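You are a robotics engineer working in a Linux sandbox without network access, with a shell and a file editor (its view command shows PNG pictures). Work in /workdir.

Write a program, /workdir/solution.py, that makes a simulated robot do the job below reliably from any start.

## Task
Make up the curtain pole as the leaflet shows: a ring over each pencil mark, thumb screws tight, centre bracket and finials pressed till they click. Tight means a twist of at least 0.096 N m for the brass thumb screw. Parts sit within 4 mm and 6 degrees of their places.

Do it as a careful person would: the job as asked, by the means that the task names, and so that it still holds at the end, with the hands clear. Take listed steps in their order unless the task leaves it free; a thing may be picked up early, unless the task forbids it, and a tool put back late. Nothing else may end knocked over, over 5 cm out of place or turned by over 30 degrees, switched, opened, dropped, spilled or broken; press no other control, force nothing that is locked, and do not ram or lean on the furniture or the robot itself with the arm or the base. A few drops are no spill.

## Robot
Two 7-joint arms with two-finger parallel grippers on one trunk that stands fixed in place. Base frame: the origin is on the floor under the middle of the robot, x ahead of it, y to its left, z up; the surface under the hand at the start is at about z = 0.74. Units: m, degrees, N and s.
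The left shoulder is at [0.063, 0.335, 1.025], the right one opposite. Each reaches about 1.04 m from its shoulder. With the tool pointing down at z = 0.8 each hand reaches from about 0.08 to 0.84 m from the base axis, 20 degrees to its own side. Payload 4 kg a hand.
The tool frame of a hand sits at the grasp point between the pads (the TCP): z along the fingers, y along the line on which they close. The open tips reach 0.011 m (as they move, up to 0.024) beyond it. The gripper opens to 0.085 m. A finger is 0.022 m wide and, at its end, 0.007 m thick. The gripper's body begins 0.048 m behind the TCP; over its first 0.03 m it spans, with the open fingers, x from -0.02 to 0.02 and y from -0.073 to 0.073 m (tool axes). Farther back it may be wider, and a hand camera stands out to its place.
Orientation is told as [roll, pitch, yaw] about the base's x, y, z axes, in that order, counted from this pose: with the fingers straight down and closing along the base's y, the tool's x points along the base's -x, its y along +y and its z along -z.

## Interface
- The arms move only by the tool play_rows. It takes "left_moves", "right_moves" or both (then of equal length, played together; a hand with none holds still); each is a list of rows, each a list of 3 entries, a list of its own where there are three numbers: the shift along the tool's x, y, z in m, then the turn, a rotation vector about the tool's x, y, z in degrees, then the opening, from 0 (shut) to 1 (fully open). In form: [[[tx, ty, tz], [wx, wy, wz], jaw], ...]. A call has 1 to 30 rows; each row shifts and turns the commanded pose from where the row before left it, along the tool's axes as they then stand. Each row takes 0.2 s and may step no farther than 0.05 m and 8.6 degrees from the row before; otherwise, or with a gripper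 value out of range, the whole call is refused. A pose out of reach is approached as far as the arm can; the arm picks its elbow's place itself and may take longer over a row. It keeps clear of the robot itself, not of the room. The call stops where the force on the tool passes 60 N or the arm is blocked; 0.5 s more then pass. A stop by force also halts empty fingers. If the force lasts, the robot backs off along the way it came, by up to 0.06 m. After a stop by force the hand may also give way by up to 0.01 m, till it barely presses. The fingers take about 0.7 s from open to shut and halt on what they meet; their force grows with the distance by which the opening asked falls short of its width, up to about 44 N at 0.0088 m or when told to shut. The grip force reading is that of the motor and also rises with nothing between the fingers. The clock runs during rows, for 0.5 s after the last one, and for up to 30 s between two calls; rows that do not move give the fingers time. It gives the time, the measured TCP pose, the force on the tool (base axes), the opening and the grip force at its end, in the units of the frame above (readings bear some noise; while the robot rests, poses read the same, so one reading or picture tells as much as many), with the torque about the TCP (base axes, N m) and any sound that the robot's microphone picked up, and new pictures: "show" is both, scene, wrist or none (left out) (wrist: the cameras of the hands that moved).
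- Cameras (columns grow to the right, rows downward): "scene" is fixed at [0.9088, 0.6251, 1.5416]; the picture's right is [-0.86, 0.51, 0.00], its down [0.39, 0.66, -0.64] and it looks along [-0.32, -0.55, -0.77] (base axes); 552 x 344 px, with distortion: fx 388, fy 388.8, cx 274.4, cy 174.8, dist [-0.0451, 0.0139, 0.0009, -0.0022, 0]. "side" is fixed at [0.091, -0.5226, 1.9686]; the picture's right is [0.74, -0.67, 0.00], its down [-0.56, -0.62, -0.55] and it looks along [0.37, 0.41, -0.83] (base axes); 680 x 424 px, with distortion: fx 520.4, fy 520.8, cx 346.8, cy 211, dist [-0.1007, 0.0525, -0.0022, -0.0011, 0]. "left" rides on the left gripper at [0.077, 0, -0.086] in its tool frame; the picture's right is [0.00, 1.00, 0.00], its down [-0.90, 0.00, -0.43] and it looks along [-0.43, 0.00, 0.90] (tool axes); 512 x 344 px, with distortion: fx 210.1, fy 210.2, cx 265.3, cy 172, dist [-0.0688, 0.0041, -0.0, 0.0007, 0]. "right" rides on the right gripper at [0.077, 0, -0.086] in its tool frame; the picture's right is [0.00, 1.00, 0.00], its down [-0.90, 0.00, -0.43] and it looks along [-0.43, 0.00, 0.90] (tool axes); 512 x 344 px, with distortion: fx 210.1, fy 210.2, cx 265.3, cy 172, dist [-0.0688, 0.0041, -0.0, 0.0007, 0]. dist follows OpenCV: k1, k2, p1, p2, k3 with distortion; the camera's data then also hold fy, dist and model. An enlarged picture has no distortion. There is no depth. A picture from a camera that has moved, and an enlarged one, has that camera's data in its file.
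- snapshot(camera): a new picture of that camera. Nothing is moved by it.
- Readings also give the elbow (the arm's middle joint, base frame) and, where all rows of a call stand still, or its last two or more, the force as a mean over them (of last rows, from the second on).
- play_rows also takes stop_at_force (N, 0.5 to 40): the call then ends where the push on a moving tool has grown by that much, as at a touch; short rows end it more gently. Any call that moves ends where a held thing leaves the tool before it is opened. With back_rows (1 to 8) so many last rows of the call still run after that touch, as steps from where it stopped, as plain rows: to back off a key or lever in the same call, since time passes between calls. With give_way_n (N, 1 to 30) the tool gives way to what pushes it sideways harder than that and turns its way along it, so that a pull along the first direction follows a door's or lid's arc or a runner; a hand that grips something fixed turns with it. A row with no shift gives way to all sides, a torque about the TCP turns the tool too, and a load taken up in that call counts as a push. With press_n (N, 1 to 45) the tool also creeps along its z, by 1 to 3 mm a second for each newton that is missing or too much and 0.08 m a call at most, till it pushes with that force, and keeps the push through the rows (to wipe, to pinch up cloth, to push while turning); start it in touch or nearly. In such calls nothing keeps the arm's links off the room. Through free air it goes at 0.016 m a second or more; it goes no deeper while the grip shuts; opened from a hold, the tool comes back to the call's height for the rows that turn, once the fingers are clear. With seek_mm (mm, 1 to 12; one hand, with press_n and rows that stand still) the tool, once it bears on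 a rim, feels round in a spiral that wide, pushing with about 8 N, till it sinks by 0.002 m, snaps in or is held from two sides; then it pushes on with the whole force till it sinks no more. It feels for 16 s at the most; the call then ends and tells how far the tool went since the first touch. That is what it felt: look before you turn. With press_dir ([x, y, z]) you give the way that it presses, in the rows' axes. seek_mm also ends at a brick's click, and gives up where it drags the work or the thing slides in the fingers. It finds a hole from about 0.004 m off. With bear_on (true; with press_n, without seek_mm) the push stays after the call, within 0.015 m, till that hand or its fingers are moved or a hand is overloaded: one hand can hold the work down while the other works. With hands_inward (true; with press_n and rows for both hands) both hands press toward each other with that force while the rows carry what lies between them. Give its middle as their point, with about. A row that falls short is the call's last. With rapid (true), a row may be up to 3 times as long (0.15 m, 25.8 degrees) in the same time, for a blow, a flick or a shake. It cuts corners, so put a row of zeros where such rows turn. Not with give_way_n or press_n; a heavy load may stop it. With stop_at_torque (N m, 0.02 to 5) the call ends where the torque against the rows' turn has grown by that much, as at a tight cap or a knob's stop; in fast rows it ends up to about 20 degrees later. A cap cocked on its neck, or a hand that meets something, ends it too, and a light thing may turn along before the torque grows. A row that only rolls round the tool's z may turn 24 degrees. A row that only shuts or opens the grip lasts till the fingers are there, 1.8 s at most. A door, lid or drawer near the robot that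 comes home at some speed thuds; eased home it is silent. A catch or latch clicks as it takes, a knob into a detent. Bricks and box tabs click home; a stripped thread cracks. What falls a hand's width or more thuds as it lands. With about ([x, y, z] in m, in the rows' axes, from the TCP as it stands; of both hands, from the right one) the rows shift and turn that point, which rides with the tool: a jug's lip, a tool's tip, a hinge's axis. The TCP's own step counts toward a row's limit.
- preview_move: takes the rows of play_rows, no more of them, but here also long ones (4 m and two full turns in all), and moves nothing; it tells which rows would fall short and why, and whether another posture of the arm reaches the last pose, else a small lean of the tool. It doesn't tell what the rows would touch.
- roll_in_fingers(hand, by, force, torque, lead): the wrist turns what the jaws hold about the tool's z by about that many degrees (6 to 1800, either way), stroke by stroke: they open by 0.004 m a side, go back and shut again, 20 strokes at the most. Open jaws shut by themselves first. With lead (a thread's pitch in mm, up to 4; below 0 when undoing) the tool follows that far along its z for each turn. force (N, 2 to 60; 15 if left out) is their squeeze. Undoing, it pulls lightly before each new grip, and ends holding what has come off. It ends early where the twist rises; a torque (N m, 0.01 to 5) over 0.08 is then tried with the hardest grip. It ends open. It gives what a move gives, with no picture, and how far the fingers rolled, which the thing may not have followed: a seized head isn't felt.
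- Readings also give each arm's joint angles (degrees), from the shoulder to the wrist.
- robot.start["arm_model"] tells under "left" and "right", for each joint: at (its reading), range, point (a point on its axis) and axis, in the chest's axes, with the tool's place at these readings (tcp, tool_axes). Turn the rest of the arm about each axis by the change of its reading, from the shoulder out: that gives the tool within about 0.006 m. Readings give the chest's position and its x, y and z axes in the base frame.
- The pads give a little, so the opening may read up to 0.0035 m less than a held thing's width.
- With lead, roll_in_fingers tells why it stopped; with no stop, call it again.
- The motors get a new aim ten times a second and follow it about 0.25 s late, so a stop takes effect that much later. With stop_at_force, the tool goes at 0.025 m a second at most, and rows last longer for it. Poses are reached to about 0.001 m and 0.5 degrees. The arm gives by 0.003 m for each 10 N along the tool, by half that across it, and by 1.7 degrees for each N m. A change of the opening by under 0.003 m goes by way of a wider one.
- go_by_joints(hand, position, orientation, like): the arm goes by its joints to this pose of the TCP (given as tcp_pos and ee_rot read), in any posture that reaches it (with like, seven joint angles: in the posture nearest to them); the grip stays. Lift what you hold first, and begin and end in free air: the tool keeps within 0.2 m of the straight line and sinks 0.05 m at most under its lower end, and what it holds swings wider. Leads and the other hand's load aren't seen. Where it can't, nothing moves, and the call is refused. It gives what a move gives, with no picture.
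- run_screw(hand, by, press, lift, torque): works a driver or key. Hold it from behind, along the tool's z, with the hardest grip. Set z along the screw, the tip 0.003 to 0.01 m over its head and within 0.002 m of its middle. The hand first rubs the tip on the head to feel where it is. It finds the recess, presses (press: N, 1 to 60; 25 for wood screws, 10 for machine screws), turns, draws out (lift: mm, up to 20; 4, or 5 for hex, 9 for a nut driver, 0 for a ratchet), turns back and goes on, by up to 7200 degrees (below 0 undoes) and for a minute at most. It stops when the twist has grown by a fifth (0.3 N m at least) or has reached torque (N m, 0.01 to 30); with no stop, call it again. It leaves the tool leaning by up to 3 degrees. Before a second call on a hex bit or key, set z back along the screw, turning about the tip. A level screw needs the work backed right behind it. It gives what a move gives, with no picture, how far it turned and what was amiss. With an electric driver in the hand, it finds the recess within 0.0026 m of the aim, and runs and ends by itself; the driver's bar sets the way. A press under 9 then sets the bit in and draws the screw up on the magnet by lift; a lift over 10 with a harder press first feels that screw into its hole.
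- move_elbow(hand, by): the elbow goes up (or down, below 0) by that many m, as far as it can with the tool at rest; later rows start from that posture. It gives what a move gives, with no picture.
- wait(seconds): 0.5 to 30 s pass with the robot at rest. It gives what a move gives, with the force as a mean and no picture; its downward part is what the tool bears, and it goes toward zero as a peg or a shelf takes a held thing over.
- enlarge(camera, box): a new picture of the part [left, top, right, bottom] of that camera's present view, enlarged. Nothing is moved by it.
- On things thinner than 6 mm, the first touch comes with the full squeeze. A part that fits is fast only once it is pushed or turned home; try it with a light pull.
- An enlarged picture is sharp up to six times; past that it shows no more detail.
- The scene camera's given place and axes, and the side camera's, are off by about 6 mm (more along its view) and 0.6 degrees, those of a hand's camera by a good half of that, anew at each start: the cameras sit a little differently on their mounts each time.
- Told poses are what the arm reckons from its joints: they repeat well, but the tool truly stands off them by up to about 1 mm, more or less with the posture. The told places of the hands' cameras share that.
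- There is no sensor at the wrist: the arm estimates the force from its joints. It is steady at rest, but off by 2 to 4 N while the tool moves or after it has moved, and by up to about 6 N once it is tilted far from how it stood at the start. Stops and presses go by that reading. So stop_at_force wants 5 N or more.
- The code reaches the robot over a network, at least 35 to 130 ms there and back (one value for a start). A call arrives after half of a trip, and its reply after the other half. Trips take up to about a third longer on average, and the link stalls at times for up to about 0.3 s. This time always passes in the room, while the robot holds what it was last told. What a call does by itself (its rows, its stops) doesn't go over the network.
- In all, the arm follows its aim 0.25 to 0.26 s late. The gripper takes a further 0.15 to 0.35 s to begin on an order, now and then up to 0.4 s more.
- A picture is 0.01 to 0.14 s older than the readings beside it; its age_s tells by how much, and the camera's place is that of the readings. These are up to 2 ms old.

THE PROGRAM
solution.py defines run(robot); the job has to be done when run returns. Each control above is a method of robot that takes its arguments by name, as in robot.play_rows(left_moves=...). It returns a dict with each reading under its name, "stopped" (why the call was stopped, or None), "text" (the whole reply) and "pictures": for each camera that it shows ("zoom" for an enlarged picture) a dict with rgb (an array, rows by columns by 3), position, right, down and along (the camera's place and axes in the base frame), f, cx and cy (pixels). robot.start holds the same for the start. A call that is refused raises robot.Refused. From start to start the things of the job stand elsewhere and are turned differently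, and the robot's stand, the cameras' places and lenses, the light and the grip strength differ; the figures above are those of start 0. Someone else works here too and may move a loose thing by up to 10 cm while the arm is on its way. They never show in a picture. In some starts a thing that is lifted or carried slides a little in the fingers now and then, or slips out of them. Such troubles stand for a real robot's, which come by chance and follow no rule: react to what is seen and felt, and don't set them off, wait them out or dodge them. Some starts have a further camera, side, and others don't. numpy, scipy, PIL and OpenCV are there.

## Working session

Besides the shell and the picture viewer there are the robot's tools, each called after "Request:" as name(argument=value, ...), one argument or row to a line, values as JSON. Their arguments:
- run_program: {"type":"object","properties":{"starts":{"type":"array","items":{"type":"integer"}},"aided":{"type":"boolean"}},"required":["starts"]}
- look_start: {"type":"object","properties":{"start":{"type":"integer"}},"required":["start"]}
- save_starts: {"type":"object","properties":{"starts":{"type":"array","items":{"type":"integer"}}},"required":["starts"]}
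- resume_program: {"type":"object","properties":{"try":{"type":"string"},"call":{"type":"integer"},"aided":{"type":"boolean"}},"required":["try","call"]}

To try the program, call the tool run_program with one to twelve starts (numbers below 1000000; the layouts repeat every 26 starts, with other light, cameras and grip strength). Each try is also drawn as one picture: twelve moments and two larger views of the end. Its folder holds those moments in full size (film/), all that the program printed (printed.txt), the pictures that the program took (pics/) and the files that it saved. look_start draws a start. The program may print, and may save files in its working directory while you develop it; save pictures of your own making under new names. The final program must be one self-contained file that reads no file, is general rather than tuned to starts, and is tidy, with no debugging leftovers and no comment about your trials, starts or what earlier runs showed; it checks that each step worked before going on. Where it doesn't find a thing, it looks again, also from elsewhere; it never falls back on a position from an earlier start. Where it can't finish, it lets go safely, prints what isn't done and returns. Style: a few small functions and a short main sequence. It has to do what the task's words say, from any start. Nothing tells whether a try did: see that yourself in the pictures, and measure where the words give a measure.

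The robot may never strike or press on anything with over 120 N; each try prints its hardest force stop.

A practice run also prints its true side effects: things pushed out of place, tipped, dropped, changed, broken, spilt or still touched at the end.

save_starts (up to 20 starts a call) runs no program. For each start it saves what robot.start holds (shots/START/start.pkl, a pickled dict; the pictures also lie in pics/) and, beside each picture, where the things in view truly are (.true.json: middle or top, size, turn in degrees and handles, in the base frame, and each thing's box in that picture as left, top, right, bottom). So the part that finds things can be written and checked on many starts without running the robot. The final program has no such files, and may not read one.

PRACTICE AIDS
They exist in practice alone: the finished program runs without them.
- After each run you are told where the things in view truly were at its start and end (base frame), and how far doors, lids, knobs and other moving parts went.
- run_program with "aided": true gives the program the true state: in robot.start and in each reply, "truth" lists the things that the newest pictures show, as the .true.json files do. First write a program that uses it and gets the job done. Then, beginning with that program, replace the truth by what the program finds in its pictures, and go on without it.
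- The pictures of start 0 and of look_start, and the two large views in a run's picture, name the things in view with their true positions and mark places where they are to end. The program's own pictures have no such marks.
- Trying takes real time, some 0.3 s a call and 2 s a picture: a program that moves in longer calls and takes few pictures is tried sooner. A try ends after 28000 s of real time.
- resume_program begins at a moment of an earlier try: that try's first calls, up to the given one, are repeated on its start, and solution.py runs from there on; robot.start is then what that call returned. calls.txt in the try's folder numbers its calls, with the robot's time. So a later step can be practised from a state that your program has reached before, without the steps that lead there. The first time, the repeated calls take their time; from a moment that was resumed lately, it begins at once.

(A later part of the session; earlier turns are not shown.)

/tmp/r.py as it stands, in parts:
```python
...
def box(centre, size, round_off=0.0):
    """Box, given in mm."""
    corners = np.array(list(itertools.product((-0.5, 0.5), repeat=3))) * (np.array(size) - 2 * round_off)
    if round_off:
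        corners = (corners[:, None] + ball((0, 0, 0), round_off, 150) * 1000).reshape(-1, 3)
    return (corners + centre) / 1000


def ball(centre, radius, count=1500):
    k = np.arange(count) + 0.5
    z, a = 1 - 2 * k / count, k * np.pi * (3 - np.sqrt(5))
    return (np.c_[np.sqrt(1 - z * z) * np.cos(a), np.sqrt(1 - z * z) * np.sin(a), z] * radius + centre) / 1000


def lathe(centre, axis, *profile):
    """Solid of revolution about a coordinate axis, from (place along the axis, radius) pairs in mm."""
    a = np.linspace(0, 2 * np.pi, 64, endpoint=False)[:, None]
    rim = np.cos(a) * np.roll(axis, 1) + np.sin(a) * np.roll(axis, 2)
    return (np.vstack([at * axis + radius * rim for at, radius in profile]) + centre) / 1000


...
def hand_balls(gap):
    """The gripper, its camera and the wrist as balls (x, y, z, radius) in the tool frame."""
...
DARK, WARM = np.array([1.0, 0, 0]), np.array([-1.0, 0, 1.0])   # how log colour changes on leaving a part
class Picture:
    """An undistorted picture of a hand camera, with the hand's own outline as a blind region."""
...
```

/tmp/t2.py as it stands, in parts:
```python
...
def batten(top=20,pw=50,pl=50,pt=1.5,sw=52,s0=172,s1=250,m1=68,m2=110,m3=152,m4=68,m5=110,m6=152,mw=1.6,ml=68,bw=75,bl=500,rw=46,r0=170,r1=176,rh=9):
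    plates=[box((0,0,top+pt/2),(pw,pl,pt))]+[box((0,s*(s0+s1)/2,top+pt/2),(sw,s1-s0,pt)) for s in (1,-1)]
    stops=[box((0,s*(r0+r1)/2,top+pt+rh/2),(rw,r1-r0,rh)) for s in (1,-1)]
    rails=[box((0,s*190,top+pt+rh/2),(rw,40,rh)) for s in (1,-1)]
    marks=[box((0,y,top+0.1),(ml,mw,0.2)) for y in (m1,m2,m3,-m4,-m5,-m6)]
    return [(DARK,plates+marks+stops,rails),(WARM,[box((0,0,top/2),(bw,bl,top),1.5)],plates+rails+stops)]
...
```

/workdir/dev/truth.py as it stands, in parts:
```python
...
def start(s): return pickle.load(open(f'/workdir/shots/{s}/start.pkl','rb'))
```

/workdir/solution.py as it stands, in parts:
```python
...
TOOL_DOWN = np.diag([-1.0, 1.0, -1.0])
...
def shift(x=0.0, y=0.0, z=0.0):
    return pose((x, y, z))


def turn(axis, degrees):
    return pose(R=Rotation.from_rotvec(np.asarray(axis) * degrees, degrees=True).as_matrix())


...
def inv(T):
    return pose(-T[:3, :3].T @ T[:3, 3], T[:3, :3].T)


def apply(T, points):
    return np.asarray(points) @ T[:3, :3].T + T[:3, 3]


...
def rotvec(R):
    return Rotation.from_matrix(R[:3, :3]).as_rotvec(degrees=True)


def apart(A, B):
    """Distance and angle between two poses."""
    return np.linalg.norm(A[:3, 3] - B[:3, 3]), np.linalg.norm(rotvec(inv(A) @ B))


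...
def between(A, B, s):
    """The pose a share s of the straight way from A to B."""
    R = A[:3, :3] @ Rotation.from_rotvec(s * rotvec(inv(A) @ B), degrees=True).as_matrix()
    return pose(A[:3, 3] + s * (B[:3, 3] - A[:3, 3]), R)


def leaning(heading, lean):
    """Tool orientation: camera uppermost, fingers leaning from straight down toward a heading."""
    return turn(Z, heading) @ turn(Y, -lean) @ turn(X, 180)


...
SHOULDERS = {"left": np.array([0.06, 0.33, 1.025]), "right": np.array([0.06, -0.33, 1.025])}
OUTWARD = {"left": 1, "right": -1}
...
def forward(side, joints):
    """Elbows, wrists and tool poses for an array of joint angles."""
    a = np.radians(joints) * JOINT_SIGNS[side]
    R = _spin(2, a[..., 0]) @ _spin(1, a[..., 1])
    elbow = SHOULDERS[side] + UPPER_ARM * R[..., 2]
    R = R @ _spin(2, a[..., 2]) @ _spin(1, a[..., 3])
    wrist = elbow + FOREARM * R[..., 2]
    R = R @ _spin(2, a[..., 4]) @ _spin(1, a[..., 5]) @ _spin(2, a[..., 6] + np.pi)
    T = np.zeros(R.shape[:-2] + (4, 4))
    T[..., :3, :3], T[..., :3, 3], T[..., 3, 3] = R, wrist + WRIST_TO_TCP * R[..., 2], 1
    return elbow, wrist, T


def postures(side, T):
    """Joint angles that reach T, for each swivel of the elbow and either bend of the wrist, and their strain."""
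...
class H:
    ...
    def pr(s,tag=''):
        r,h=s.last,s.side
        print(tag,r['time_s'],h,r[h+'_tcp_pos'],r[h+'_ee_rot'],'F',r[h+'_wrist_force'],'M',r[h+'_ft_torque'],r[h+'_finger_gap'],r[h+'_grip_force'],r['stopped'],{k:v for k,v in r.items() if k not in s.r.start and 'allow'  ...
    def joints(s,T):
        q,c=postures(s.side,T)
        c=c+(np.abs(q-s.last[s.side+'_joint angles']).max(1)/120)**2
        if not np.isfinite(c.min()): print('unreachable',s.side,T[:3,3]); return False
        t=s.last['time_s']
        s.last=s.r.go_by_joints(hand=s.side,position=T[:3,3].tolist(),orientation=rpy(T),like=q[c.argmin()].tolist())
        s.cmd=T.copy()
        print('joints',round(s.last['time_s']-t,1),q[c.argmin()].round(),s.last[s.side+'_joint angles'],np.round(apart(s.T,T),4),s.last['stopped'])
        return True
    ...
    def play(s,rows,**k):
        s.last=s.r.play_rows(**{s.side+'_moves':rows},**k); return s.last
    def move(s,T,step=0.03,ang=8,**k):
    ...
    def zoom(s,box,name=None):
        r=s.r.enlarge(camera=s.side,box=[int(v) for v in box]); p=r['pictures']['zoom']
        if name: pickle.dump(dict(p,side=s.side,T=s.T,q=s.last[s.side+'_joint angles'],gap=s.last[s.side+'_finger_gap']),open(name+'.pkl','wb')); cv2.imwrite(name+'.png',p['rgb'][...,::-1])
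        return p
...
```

View /workdir/pics/m.png

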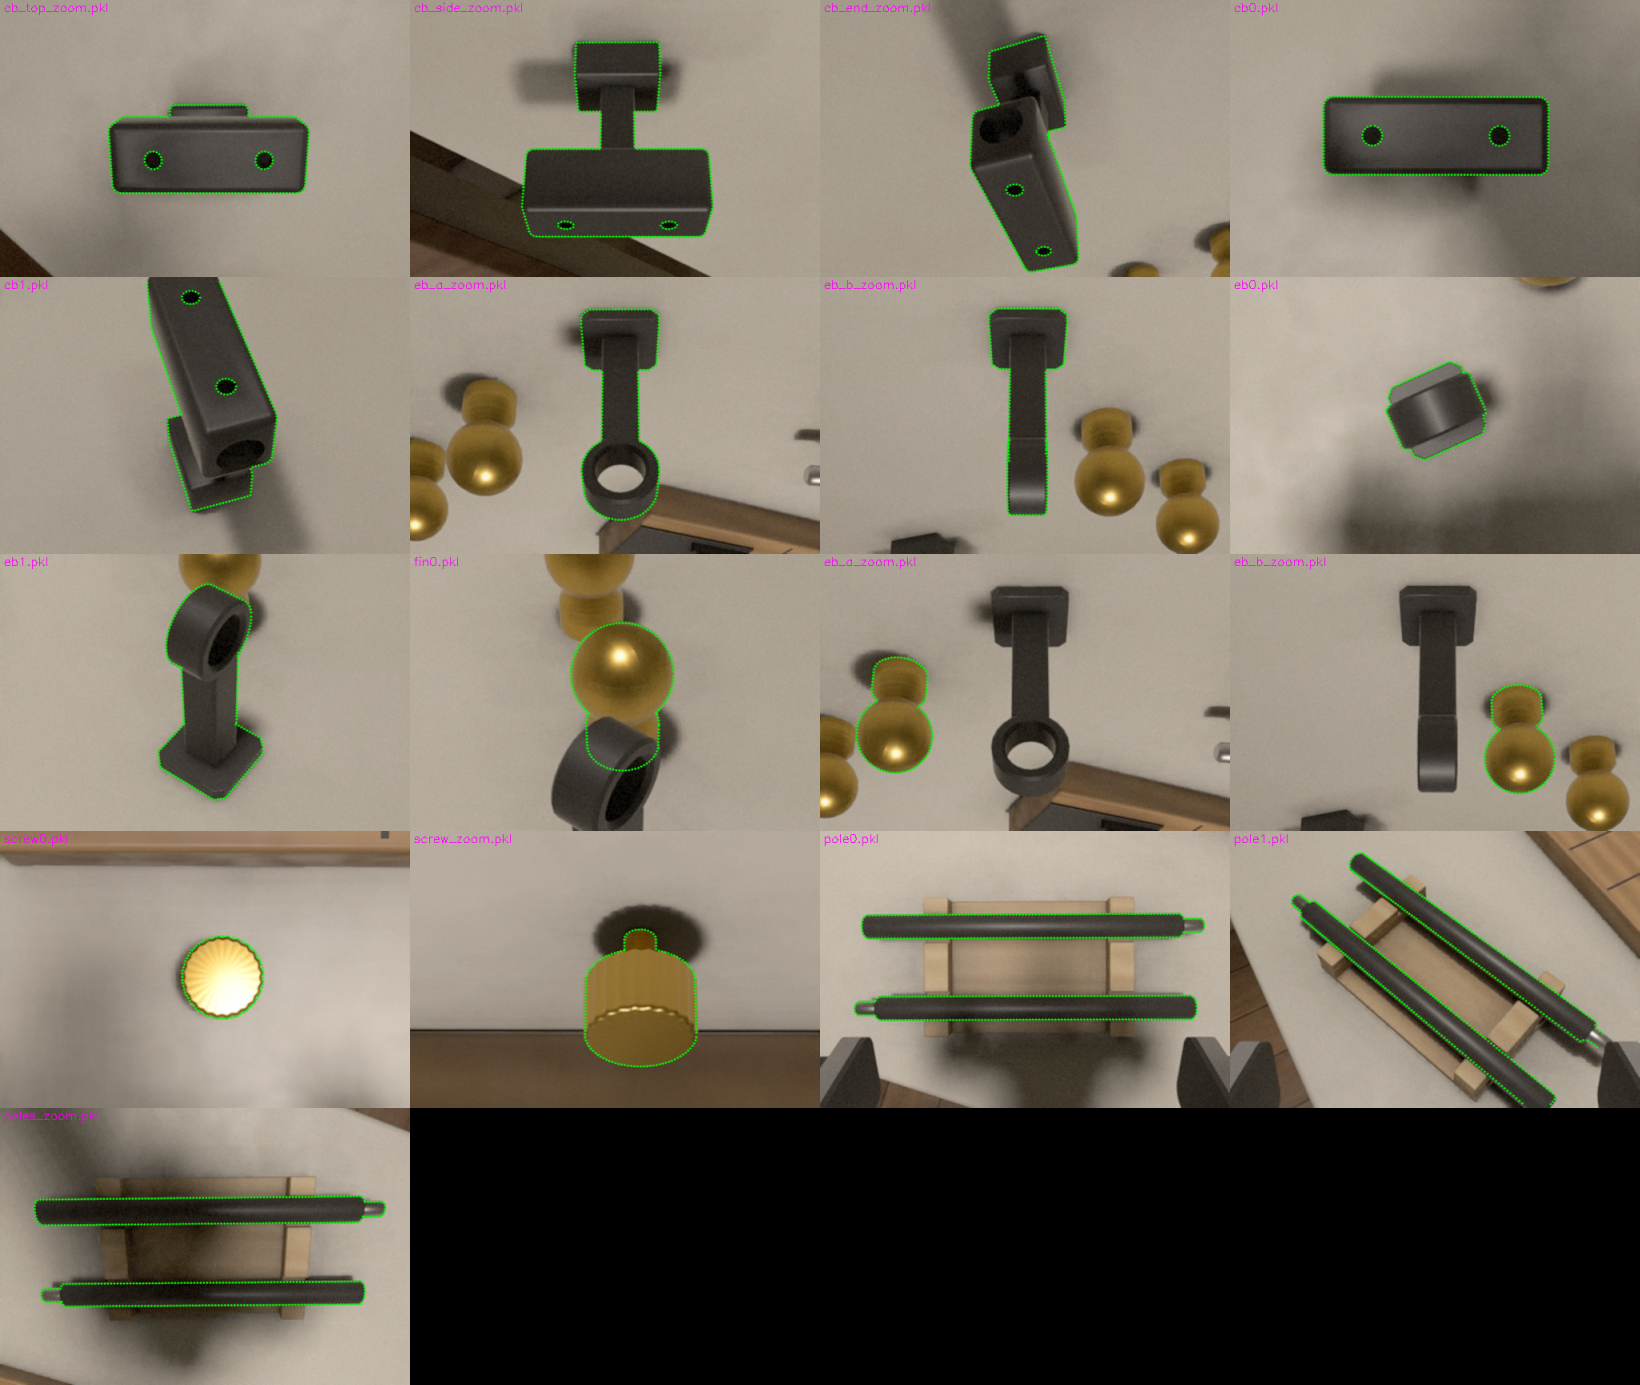

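```bash
cd /workdir/dev; cat > e_parts.py <<'EOF'
# ---------------------------------------------------------------- the parts
# Frames: brackets, rings and poles have y along the pole; screws and finials stand on their origin, z up;
# the batten has its origin on the table under its middle and x away from the robot. Sizes are in mm.

TABLE = 0.74
PLATE_TOP, POLE_AXIS, BLOCK_TOP = 0.024, 0.090, 0.106
MARKS = (0.064, 0.108, 0.152)
RING_RADIUS, RING_WIRE, POLE_RADIUS = 0.019, 0.0025, 0.008


class Kind:
    """What a sort of thing looks like (layers of cue, solids, solids that only hide) and the room it takes."""

    def __init__(self, name, layers, room, rest=0.0, width=0.0):
        self.name, self.layers, self.rest, self.width = name, layers, rest, width
        self.room = np.array(room, float) / 1000
        self.solids = [solid for _, solids, _ in layers for solid in solids]
        self.balls = np.vstack([self._fill(*b) for b in self.room])

    @staticmethod
    def _fill(centre, size):
        radius = min(size.min() / 2, 0.008)
        spans = [np.linspace(radius - s / 2, s / 2 - radius, int(np.ceil(s / radius / 2))) for s in size]
        return [np.r_[centre + p, radius] for p in itertools.product(*spans)]


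def hoop(pieces=20):
    a = np.linspace(0, 2 * np.pi, pieces + 1)
    beads = [ball(1000 * RING_RADIUS * np.array([np.sin(t), 0, np.cos(t)]), 1000 * RING_WIRE, 60) for t in a]
    return [np.vstack(pair) for pair in zip(beads, beads[1:])]


ENDS = (1, -1)
PLATES = [box((0, 0, 23), (48, 52, 2))] + [box((0, 212 * e, 23), (52, 76, 2)) for e in ENDS]
SHOES = [box((0, 193 * e, 28), (45, 42, 8)) for e in ENDS]
LINES = [box((0, 1000 * y * e, 22), (68, 2, 0.2)) for y in MARKS for e in ENDS]
BATTEN = Kind("batten", [(DARK, PLATES + LINES, SHOES), (WARM, [box((0, 0, 11), (75, 500, 22), 1.5)], PLATES + SHOES)],
              [((0, 0, 12), (75, 500, 24)), ((0, 0, 30), (10, 20, 12)),
               ((0, 193, 28), (45, 42, 8)), ((0, -193, 28), (45, 42, 8))])
CENTRE = Kind("centre bracket",
              [(DARK, [box((0, 0, 67.7), (25, 72, 28.6), 3.2), box((0, 0, 35), (14, 14, 60), 0.7),
                       box((0, 0, 9), (25.4, 36, 18), 1)], []),
               (DARK, [lathe((0, 20 * e, 82), Z, (0, 3.1)) for e in ENDS], [])],
              [((0, 0, 67.7), (25, 72, 28.6)), ((0, 0, 35), (14, 14, 40)), ((0, 0, 9), (26, 36, 18))], width=0.072)
END = Kind("end bracket",
           [(DARK, [lathe((0, 0, 66), Y, (-6.9, 13.1), (-6.3, 13.7), (6.3, 13.7), (6.9, 13.1)),
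                    box((0, 0, 30), (13.7, 13.7, 56), 0.5),
                    np.vstack([box((0, 0, 2), (30, 24, 4)), box((0, 0, 2), (24, 30, 4))])], [])],
           [((0, 0, 66), (27, 14, 27)), ((0, 0, 30), (14, 14, 52)), ((0, 0, 2), (30, 30, 4))], width=0.014)
POLE = Kind("half pole",
            [(DARK, [lathe((0, 0, 0), Y, (0, 6.8), (1.2, 7.9), (200.5, 7.9), (201.5, 7))],
              [lathe((0, 0, 0), Y, (190, 4.7), (216, 4.7))])],
            [((0, 101, 0), (16, 202, 16)), ((0, 209, 0), (9, 14, 9))], rest=0.024, width=0.016)
SCREW = Kind("thumb screw",
             [(WARM, [lathe((0, 0, 0), Z, (10, 9.9), (21.5, 9.9), (22, 9.4)), lathe((0, 0, 0), Z, (0, 2.9), (11, 2.9))], [])],
             [((0, 0, 16), (19, 19, 12)), ((0, 0, 5), (6, 6, 10))], width=0.020)
FINIAL = Kind("finial",
              [(WARM, [ball((0, 0, 33.5), 16.1), lathe((0, 0, 0), Z, (0, 11), (1, 12), (11.5, 12), (15.5, 8))], [])],
              [((0, 0, 33.5), (30, 30, 32)), ((0, 0, 9), (23, 23, 18))], width=0.0325)
RING = Kind("ring", [(WARM, hoop(), [])],
            [((0, 0, 19), (28, 5, 5)), ((0, 0, -22), (28, 5, 11)), ((18, 0, 0), (7, 5, 36)), ((-18, 0, 0), (7, 5, 36))],
            rest=0.0415, width=0.005)
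RACK = Kind("ring rack", [(WARM, [box((0, 0, 3), (56, 196, 6)), box((0, 0, 19), (30, 202, 26))], [])],
            [((0, 0, 3), (56, 196, 6)), ((0, 0, 19), (30, 202, 26))])
CRADLE = Kind("pole cradle", [(WARM, [box((0, 0, 3), (88, 132, 6))] + [box((0, 58 * e, 12), (88, 16, 24)) for e in ENDS], [])],
              [((0, 0, 3), (88, 132, 6))] + [((0, 58 * e, 12), (88, 16, 24)) for e in ENDS])
BLOCK = Kind("screw block", [(WARM, [box((0, 0, 9), (44, 100, 18))], [])], [((0, 0, 9), (44, 100, 18))])


class Thing:
    """A thing on the table, in a hand, or seated on the batten; `local` is its pose in that carrier's frame."""

    def __init__(self, kind, T):
        self.kind, self.carrier, self.local = kind, None, T

    @property
    def pose(self):
        return self.local if self.carrier is None else self.carrier.pose @ self.local

    @pose.setter
    def pose(self, T):
        self.local = T if self.carrier is None else inv(self.carrier.pose) @ T

    def ride(self, carrier):
        T = self.pose
        self.carrier = carrier
        self.pose = T


EOF
cat > f_arm.py <<'EOF'
# ---------------------------------------------------------------- the room and the arms

CAMERA_AS_TOLD = shift(0.0766, 0, -0.0859) @ turn(Y, -25.5) @ turn(Z, 90)
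FULL_GAP = 0.085


class Trouble(Exception):
    """A step did not work out."""


def moved_balls(T, balls):
    """Balls carried by each of the poses T."""
    T = np.reshape(T, (-1, 4, 4))
    centres = np.einsum("nij,mj->nmi", T[:, :3, :3], balls[:, :3]) + T[:, None, :3, 3]
    return np.c_[centres.reshape(-1, 3), np.tile(balls[:, 3], len(T))]


def link_balls(side, joints):
    elbow, wrist, _ = forward(side, np.atleast_2d(joints))
    points = [SHOULDERS[side] + s * (elbow - SHOULDERS[side]) for s in np.linspace(0.4, 1, 5)]
    points = np.vstack(points + [elbow + s * (wrist - elbow) for s in np.linspace(0.2, 1, 5)])
    return np.c_[points, np.full(len(points), 0.058)]


def crowding(gaps):
    """A cost for passing this close to things; infinite where something would be touched."""
    return np.inf if gaps.min() < 0.0015 else np.sum((np.clip(0.012 - gaps, 0, None) / 0.005) ** 2)


class Cell:
    """The robot and all that is known of the table."""

    def __init__(self, robot):
        self.robot, self.reply = robot, dict(robot.start)
        self.arms = {side: Arm(self, side) for side in OUTWARD}
        self.things, self.batten = [], None
        self.front, self.right, self.left = 0.45, -0.48, 0.48
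        self.heard = ""

    def call(self, control, **arguments):
        reply = getattr(self.robot, control)(**arguments)
        self.reply.update(reply)
        self.heard += " ".join(line for line in reply["text"].splitlines() if "sound" in line or "heard" in line)
        return reply

    def loose(self, kind):
        return [t for t in self.things if t.kind is kind and t.carrier is None]

    def seated(self, kind=None):
        return [t for t in self.things if t.carrier is self.batten and kind in (None, t.kind)]

    def keep_out(self):
        """The table, the space past its ends, and the space behind the work, where the leaflet stands."""
        boxes = [(shift(self.front + 0.5, 0, TABLE - 0.1), (1, 3, 0.2)),
                 (shift(0.5, self.left + 0.58, 1), (3, 1, 3)), (shift(0.5, self.right - 0.65, 1), (3, 1, 3))]
        if self.batten is None:
            return boxes + [(shift(1, 0, TABLE), (1.1, 3, 0.24)), (shift(1.35, 0, 1), (1, 3, 1))]
        places = apply(inv(self.batten.pose), [t.pose[:3, 3] for t in self.things if t.carrier is None])
        rear = places[np.abs(places[:, 1]) < 0.38, 0].max() + 0.07
        return boxes + [(self.batten.pose @ shift(rear) @ turn(Y, 15) @ shift(0.15, 0, 0.18), (0.3, 0.7, 0.4))]

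    def obstacles(self, ignore=()):
        boxes = self.keep_out() + [(t.pose @ pose(centre), size) for t in self.things
                                   if t not in ignore and not isinstance(t.carrier, Arm) for centre, size in t.kind.room]
        return np.array([inv(T) for T, _ in boxes]), np.array([size for _, size in boxes]) / 2


def gaps_to(obstacles, balls):
    """The least distance from the balls to each box."""
    frames, halves = obstacles
    gaps = np.full(len(frames), 1.0)
    low, high = balls[:, :3].min(0), balls[:, :3].max(0)
    middle = np.abs(frames[:, :3, :3] @ ((low + high) / 2) + frames[:, :3, 3]) - halves
    near = (middle < np.abs(frames[:, :3, :3]) @ ((high - low) / 2) + 0.08).all(1)
    out = np.abs(balls[:, :3] @ np.swapaxes(frames[near, :3, :3], 1, 2) + frames[near, None, :3, 3]) - halves[near, None]
    distance = np.linalg.norm(np.maximum(out, 0), axis=2) + np.minimum(out.max(2), 0) - balls[:, 3]
    gaps[near] = distance.min(1)
    return gaps


def along_path(poses, step=0.015):
    path = [poses[0]]
    for A, B in zip(poses, poses[1:]):
        distance, degrees = apart(A, B)
        count = int(max(distance / step, degrees / 10)) + 1
        path += [between(A, B, (k + 1) / count) for k in range(count)]
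    return np.array(path)


class Arm:
    def __init__(self, cell, side):
        self.cell, self.side, self.out = cell, side, OUTWARD[side]
        self.camera = CAMERA_AS_TOLD
        self.aim, self.opening = self.pose, FULL_GAP

    def read(self, name):
        return np.array(self.cell.reply[f"{self.side}_{name}"])

    @property
    def pose(self):
        return pose(self.read("tcp_pos"), Rotation.from_euler("xyz", self.read("ee_rot"), degrees=True).as_matrix() @ TOOL_DOWN)

    @property
    def gap(self):
        return float(self.read("finger_gap"))

    @property
    def other(self):
        return self.cell.arms["right" if self.side == "left" else "left"]

    @property
    def load(self):
        return next((t for t in self.cell.things if t.carrier is self), None)

    @property
    def rest(self):
        return shift(0.55, 0.36 * self.out, 1.15) @ leaning(0, 35)

    def balls(self):
        balls = hand_balls(self.gap)
        return np.vstack([balls, moved_balls(self.load.local, self.load.kind.balls)]) if self.load else balls

    # planning

    def strains(self, poses):
        """Postures for the first pose, and how hard it is to go on from each through the other poses."""
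        joints, strain = map(np.array, zip(*[postures(self.side, T) for T in poses]))
        wrist_roll = np.abs(np.diff(joints[..., 4], axis=0)).max(0, initial=0)
        return joints[0], strain.max(0) + np.minimum(wrist_roll / 90, 1.5) ** 2

    def cost(self, poses, opening, obstacles):
        """How hard it is for the hand to pass through these poses in straight lines."""
        joints, strain = self.strains(poses)
        for k in np.argsort(strain)[:8]:
            if np.isfinite(strain[k]) and gaps_to(obstacles, link_balls(self.side, joints[k])).min() > 0.005:
                return strain[k] + crowding(gaps_to(obstacles, moved_balls(along_path(poses), hand_balls(opening))))
        return np.inf

    def swings_clear(self, start, end, obstacles):
        """Whether the arm touches nothing on the straight way between two sets of joint angles."""
        joints = np.linspace(start, end, int(np.abs(end - start).max() / 4) + 3)
        tools = forward(self.side, joints)[2]
        other = self.other
        others = np.vstack([link_balls(other.side, other.read("joint angles")), moved_balls(other.pose, other.balls()[::3])])
        balls = self.balls()
        ends = min(gaps_to(obstacles, moved_balls(T, balls)).min() for T in tools[[0, -1]])
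        balls = np.vstack([moved_balls(tools, balls[::2]), moved_balls(tools, balls[-20:]), link_balls(self.side, joints)])
        big = balls[balls[:, 3] > 0.006]
        between_arms = np.linalg.norm(big[:, None, :3] - others[:, :3], axis=2) - big[:, None, 3] - others[:, 3]
        return gaps_to(obstacles, balls).min() > min(0.02, ends - 0.002) and between_arms.min() > 0.02

    def route(self, poses):
        """Stops, each a pose and its joint angles, on a clear way to the first of these poses."""
        obstacles = self.cell.obstacles()
        now, goal = self.read("joint angles"), poses[0]
        over_here, over_goal = (shift(-0.03, 0, max(0.04, 0.99 - T[2, 3])) @ T for T in (self.pose, goal))
        for stops in ([], [over_goal], [over_here], [over_here, over_goal], [self.rest, over_goal],
                      [over_here, self.rest, over_goal]):
            joints, strain = self.strains(poses)
            for k in np.argsort(strain + np.abs(joints - now).max(1) / 100)[:8]:
                if np.isinf(strain[k]) or gaps_to(obstacles, link_balls(self.side, joints[k])).min() < 0.005:
                    continue
                legs = [(goal, joints[k])]
                for T in stops[::-1]:
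                    choices, hardship = postures(self.side, T)
                    hardship = hardship + np.abs(choices - (now if T is over_here else legs[0][1])).max(1) / 30
                    legs.insert(0, (T, choices[hardship.argmin()] if np.isfinite(hardship.min()) else None))
                chain = [now] + [q for _, q in legs]
                if all(q is not None for q in chain) and all(self.swings_clear(a, b, obstacles) for a, b in zip(chain, chain[1:])):
                    return legs
        return None

    # moving

    def travel(self, *poses):
        """Go through free air to the first pose, in a posture that suits the others too."""
        legs = self.route(poses)
        if legs is None and apart(self.other.pose, self.other.rest)[0] > 0.02 and poses[0] is not self.rest:
            self.other.park()
            legs = self.route(poses)
        if legs is None:
            raise Trouble(f"the {self.side} arm has no clear way")
        for T, joints in legs:
            orientation = Rotation.from_matrix(T[:3, :3] @ TOOL_DOWN).as_euler("xyz", degrees=True)
            try:
                reply = self.cell.call("go_by_joints", hand=self.side, position=T[:3, 3].tolist(),
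                                       orientation=orientation.tolist(), like=joints.tolist())
            except self.cell.robot.Refused as refusal:
                raise Trouble(f"the {self.side} arm cannot go there: {refusal}")
            self.aim = self.pose if reply["stopped"] else T
            if reply["stopped"]:
                raise Trouble(reply["stopped"])

    def park(self):
        if apart(self.pose, self.rest)[0] > 0.02:
            self.travel(self.rest)

    def rows(self, poses, speed, spin):
        rows = []
        for A, B in zip([self.aim] + list(poses), poses):
            distance, degrees = apart(A, B)
            count = int(max(distance / speed, degrees / spin) / 0.2) + 1
            for k in range(count):
                step = inv(between(A, B, k / count)) @ between(A, B, (k + 1) / count)
                rows.append([step[:3, 3].tolist(), rotvec(step).tolist(), self.opening / FULL_GAP])
        return rows

    def play(self, rows, **options):
        return self.cell.call("play_rows", **{f"{self.side}_moves": rows}, **options)["stopped"]

    def move(self, *poses, speed=0.12, spin=40, **options):
        """Straight lines through these poses; gives the reason if the move was stopped."""
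        rows = self.rows(poses, speed, spin)
        for first in range(0, len(rows), 30):
            stopped = self.play(rows[first:first + 30], **options)
            if stopped:
                self.aim = self.pose
                return stopped
        self.aim = poses[-1]
        return None

    def go(self, *poses, **options):
        stopped = self.move(*poses, **options)
        if stopped or apart(self.pose, poses[-1])[0] > 0.005:
            raise Trouble(stopped or f"the {self.side} hand fell short")

    def settle(self, T, within=0.0004):
        """Go to T and trim the aim until the measured pose agrees."""
        self.go(T, speed=0.05)
        for _ in range(3):
            distance, degrees = apart(self.pose, T)
            if distance < within and degrees < 0.35:
                break
            self.move(between(self.aim, self.aim @ inv(self.pose) @ T, 0.8))

    def open_to(self, opening):
        self.opening = float(np.clip(opening, 0, FULL_GAP))
        self.play([[[0, 0, 0], [0, 0, 0], self.opening / FULL_GAP]])

    def press(self, direction, newtons, rows=5, **options):
        """Creep along a direction (base axes) until the push is this hard."""
        still = [[[0, 0, 0], [0, 0, 0], self.opening / FULL_GAP]] * rows
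        stopped = self.play(still, press_n=newtons, press_dir=(self.pose[:3, :3].T @ direction).tolist(), **options)
        self.aim = self.pose
        return stopped

    # looking

    def picture(self, frame):
        reply = self.cell.call("enlarge", camera=self.side, box=[int(v) for v in frame])
        return Picture(reply["pictures"]["zoom"], self)

    def look(self, points, margin=0.01):
        """An enlarged picture that takes in these points (base frame)."""
        lens = self.cell.robot.start["pictures"][self.side]
        size = np.array(lens["rgb"].shape[1::-1])
        seen = apply(inv(self.pose @ self.camera), np.atleast_2d(points))
        seen[:, 2] = np.maximum(seen[:, 2], 0.03)
        ray = np.clip(np.vstack([(seen[:, :2] + m) / seen[:, 2:] for m in (-margin, margin)]), -1.5, 1.5)
        uv = (lens["cx"], lens["cy"]) + lens["f"] * ray * (1 + lens["dist"][0] * np.sum(ray ** 2, 1, keepdims=True))
        uv = np.clip(uv, 0, size)
        span = size * max(1 / 6, (np.ptp(uv, axis=0) / size).max())
        corner = np.clip((uv.min(0) + uv.max(0) - span) / 2, 0, size - span)
        return self.picture(np.r_[corner, corner + span])


def viewpoint(target, heading, lean, distance):
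    """The tool pose that puts the target in the middle of the hand camera's picture."""
    camera = pose(R=(leaning(heading, lean) @ CAMERA_AS_TOLD)[:3, :3])
    return pose(target) @ camera @ shift(z=-distance) @ inv(CAMERA_AS_TOLD)


EOF
cat > z_dev.py <<'EOF'
# ---- development aids
import pickle, sys, time, traceback, base64, zlib, builtins
np.set_printoptions(precision=4, suppress=True, linewidth=190)
LOG = open('log.txt', 'w', buffering=1)
def log(*a): builtins.print(*a, file=LOG)
class Dev: calls = 0; pics = 0; tag = ''; cell = None; t0 = time.time()
_call = Cell.call
def _logged(self, control, **k):
    Dev.cell = self
    r = _call(self, control, **k); Dev.calls += 1
    if control != 'enlarge':
        h = k.get('hand') or ('left' if 'left_moves' in k else 'right')
        extra = {a: b for a, b in r.items() if a not in KNOWN and 'allow' not in a}
        opts = {a: np.round(b, 2).tolist() if not isinstance(b, bool) else b for a, b in k.items() if 'moves' not in a and a not in ('hand', 'position', 'orientation', 'like')}
        log(f"  #{Dev.calls} {r.get('time_s')} {control[:5]} {h[0]} n={len(k.get(h + '_moves', []))} {opts or ''}", r.get(h + '_tcp_pos'), r.get(h + '_ee_rot'), 'F', r.get(h + '_wrist_force'), 'M', r.get(h + '_ft_torque'), 'g', r.get(h + '_finger_gap'), r.get(h + '_grip_force'),
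            np.round(r.get(h + '_joint angles')).astype(int).tolist() if control[:2] == 'go' else '', r['stopped'] or '', extra or '')
    return r
Cell.call = _logged
KNOWN = {'stopped', 'text', 'time_s', 'pictures', 'truth', 'chest position', 'chest axes'} | {f'{h}_{n}' for h in ('left', 'right') for n in ('tcp_pos', 'ee_rot', 'wrist_force', 'ft_torque', 'finger_gap', 'grip_force', 'joint angles', 'elbow')}
_pinit = Picture.__init__
def _pic(self, data, arm):
    _pinit(self, data, arm); Dev.pics += 1
    self.name = f'p{Dev.calls + 0:04d}'
    things = [(t.kind.name, t.pose, 'hand' if isinstance(t.carrier, Arm) else 'batten' if t.carrier else None) for t in arm.cell.things]
    d = dict(data, side=arm.side, gap=arm.gap, camera=arm.camera, things=things, T=arm.pose, q=arm.read('joint angles'), other_q=arm.other.read('joint angles'), other_T=arm.other.pose, truth=arm.cell.reply.get('truth'))
    d['rgb'] = cv2.imencode('.png', data['rgb'])[1]
    pickle.dump(d, open(self.name + '.pkl', 'wb'))
Picture.__init__ = _pic
_fit = fit
FITS = []
def fit(pictures, layers, T, spread, *a, **k):
    r = _fit(pictures, layers, T, spread, *a, **k)
    D = inv(T) @ r[0]
    name = next((n for n, v in globals().items() if isinstance(v, Kind) and v.layers is layers), 'mix')
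    log(f"    fit {name} {[p.name for p in pictures][:3]} d={np.round(D[:3, 3] * 1000, 2)} r={np.round(rotvec(D), 2)} q={r[1]:.2f} n={r[2]} at {r[0][:3, 3]}")
    FITS.append(([p.name for p in pictures], name, layers if name == 'mix' else None, r[0]))
    return r
def scene(cell, name, P=None, size=0.15, cam='scene'):
    lens = cell.robot.start['pictures'].get(cam) or START_LENS[cam]
    c = np.array([lens['right'], lens['down'], lens['along']]) @ (np.array(P) - lens['position']); u = np.array([lens['cx'], lens['cy']]) + lens['f'] * c[:2] / c[2]; w = size / c[2] * lens['f'] / 2
    H, W = lens['rgb'].shape[:2]
    r = cell.call('enlarge', camera=cam, box=[int(max(0, u[0] - 1.6 * w)), int(max(0, u[1] - w)), int(min(W, u[0] + 1.6 * w)), int(min(H, u[1] + w))])
    cv2.imwrite(name + '.png', r['pictures']['zoom']['rgb'][..., ::-1])
def truth(cell, *names):
    r = cell.call('snapshot', camera='side'); t = r.get('truth') or []
    log('TRUTH', [(x['name'], x['centre'], x['yaw'], x['tilt']) for x in t if any(n in x['name'] for n in names)])
def save_state(cell, name):
    ix = {id(t): i for i, t in enumerate(cell.things)}
    st = dict(things=[(t.kind.name, t.local, t.carrier.side if isinstance(t.carrier, Arm) else ix.get(id(t.carrier))) for t in cell.things],
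              arms={s: {k: v for k, v in a.__dict__.items() if k != 'cell'} for s, a in cell.arms.items()},
              cell={k: v for k, v in cell.__dict__.items() if k not in ('robot', 'reply', 'arms', 'things', 'batten')}, calls=Dev.calls,
              lens={c: {k: (v if k != 'rgb' else np.zeros(v.shape[:2] + (0,))) for k, v in p.items()} for c, p in cell.robot.start['pictures'].items()})
    pickle.dump(st, open(f'state_{name}.pkl', 'wb')); log('STATE', name, 'call', Dev.calls, 'time', cell.reply['time_s'], 'real', round(time.time() - Dev.t0))
def load_state(robot, text):
    st = pickle.loads(zlib.decompress(base64.b64decode(text)))
    robot.start['pictures'] = st['lens']
    cell = Cell(robot); K = {v.name: v for v in globals().values() if isinstance(v, Kind)}
    cell.things = [Thing(K[n], T) for n, T, c in st['things']]
    for t, (n, T, c) in zip(cell.things, st['things']): t.carrier = cell.arms[c] if isinstance(c, str) else None if c is None else cell.things[c]
    cell.batten = next(t for t in cell.things if t.kind is BATTEN)
    for s, a in st['arms'].items(): cell.arms[s].__dict__.update(a)
    cell.__dict__.update(st['cell']); Dev.calls = st['calls']
    return cell
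def guarded(body):
    def run(robot):
        try: body(robot)
        except Exception: log(traceback.format_exc()); builtins.print(traceback.format_exc()[-600:])
        pickle.dump(FITS, open('fits.pkl', 'wb')); log('END real', round(time.time() - Dev.t0), 'calls', Dev.calls, 'pics', Dev.pics)
    return run
EOF
cat > build.sh <<'EOF'
#!/bin/bash
# usage: build.sh main.py [state.pkl]
cd /workdir/dev
cat [a-k]_*.py z_dev.py > /workdir/solution.py
if [ -n "$2" ]; then python3 -c "
import base64,zlib,sys,pickle
b=open('$2','rb').read(); print('STATE=%r'%base64.b64encode(zlib.compress(b)).decode()); print('resume at call',pickle.loads(b)['calls'],file=sys.stderr)" >> /workdir/solution.py; fi
cat $1 >> /workdir/solution.py
python3 -m py_compile /workdir/solution.py
EOF
chmod +x build.sh
cat > m_survey.py <<'EOF'
def survey_pictures(arm):
    pictures=[]
    for y,heading,lean in ((0.33,0,38),(0.22,-45,52),(0.12,30,48)):
        arm.travel(viewpoint((0.58,y*arm.out,TABLE),heading*arm.out,lean,0.42))
        pictures+=[arm.picture(f) for f in ((0,20,280,208),(232,20,512,208))]
    return pictures
@guarded
def run(robot):
    cell=Cell(robot)
    log(robot.enlarge(camera='left',box=[0,0,100,100]).keys())
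    for a in cell.arms.values(): a.park()
    for a in cell.arms.values():
        survey_pictures(a); a.park()
EOF
./build.sh m_survey.py
```

```text
(no output)
```

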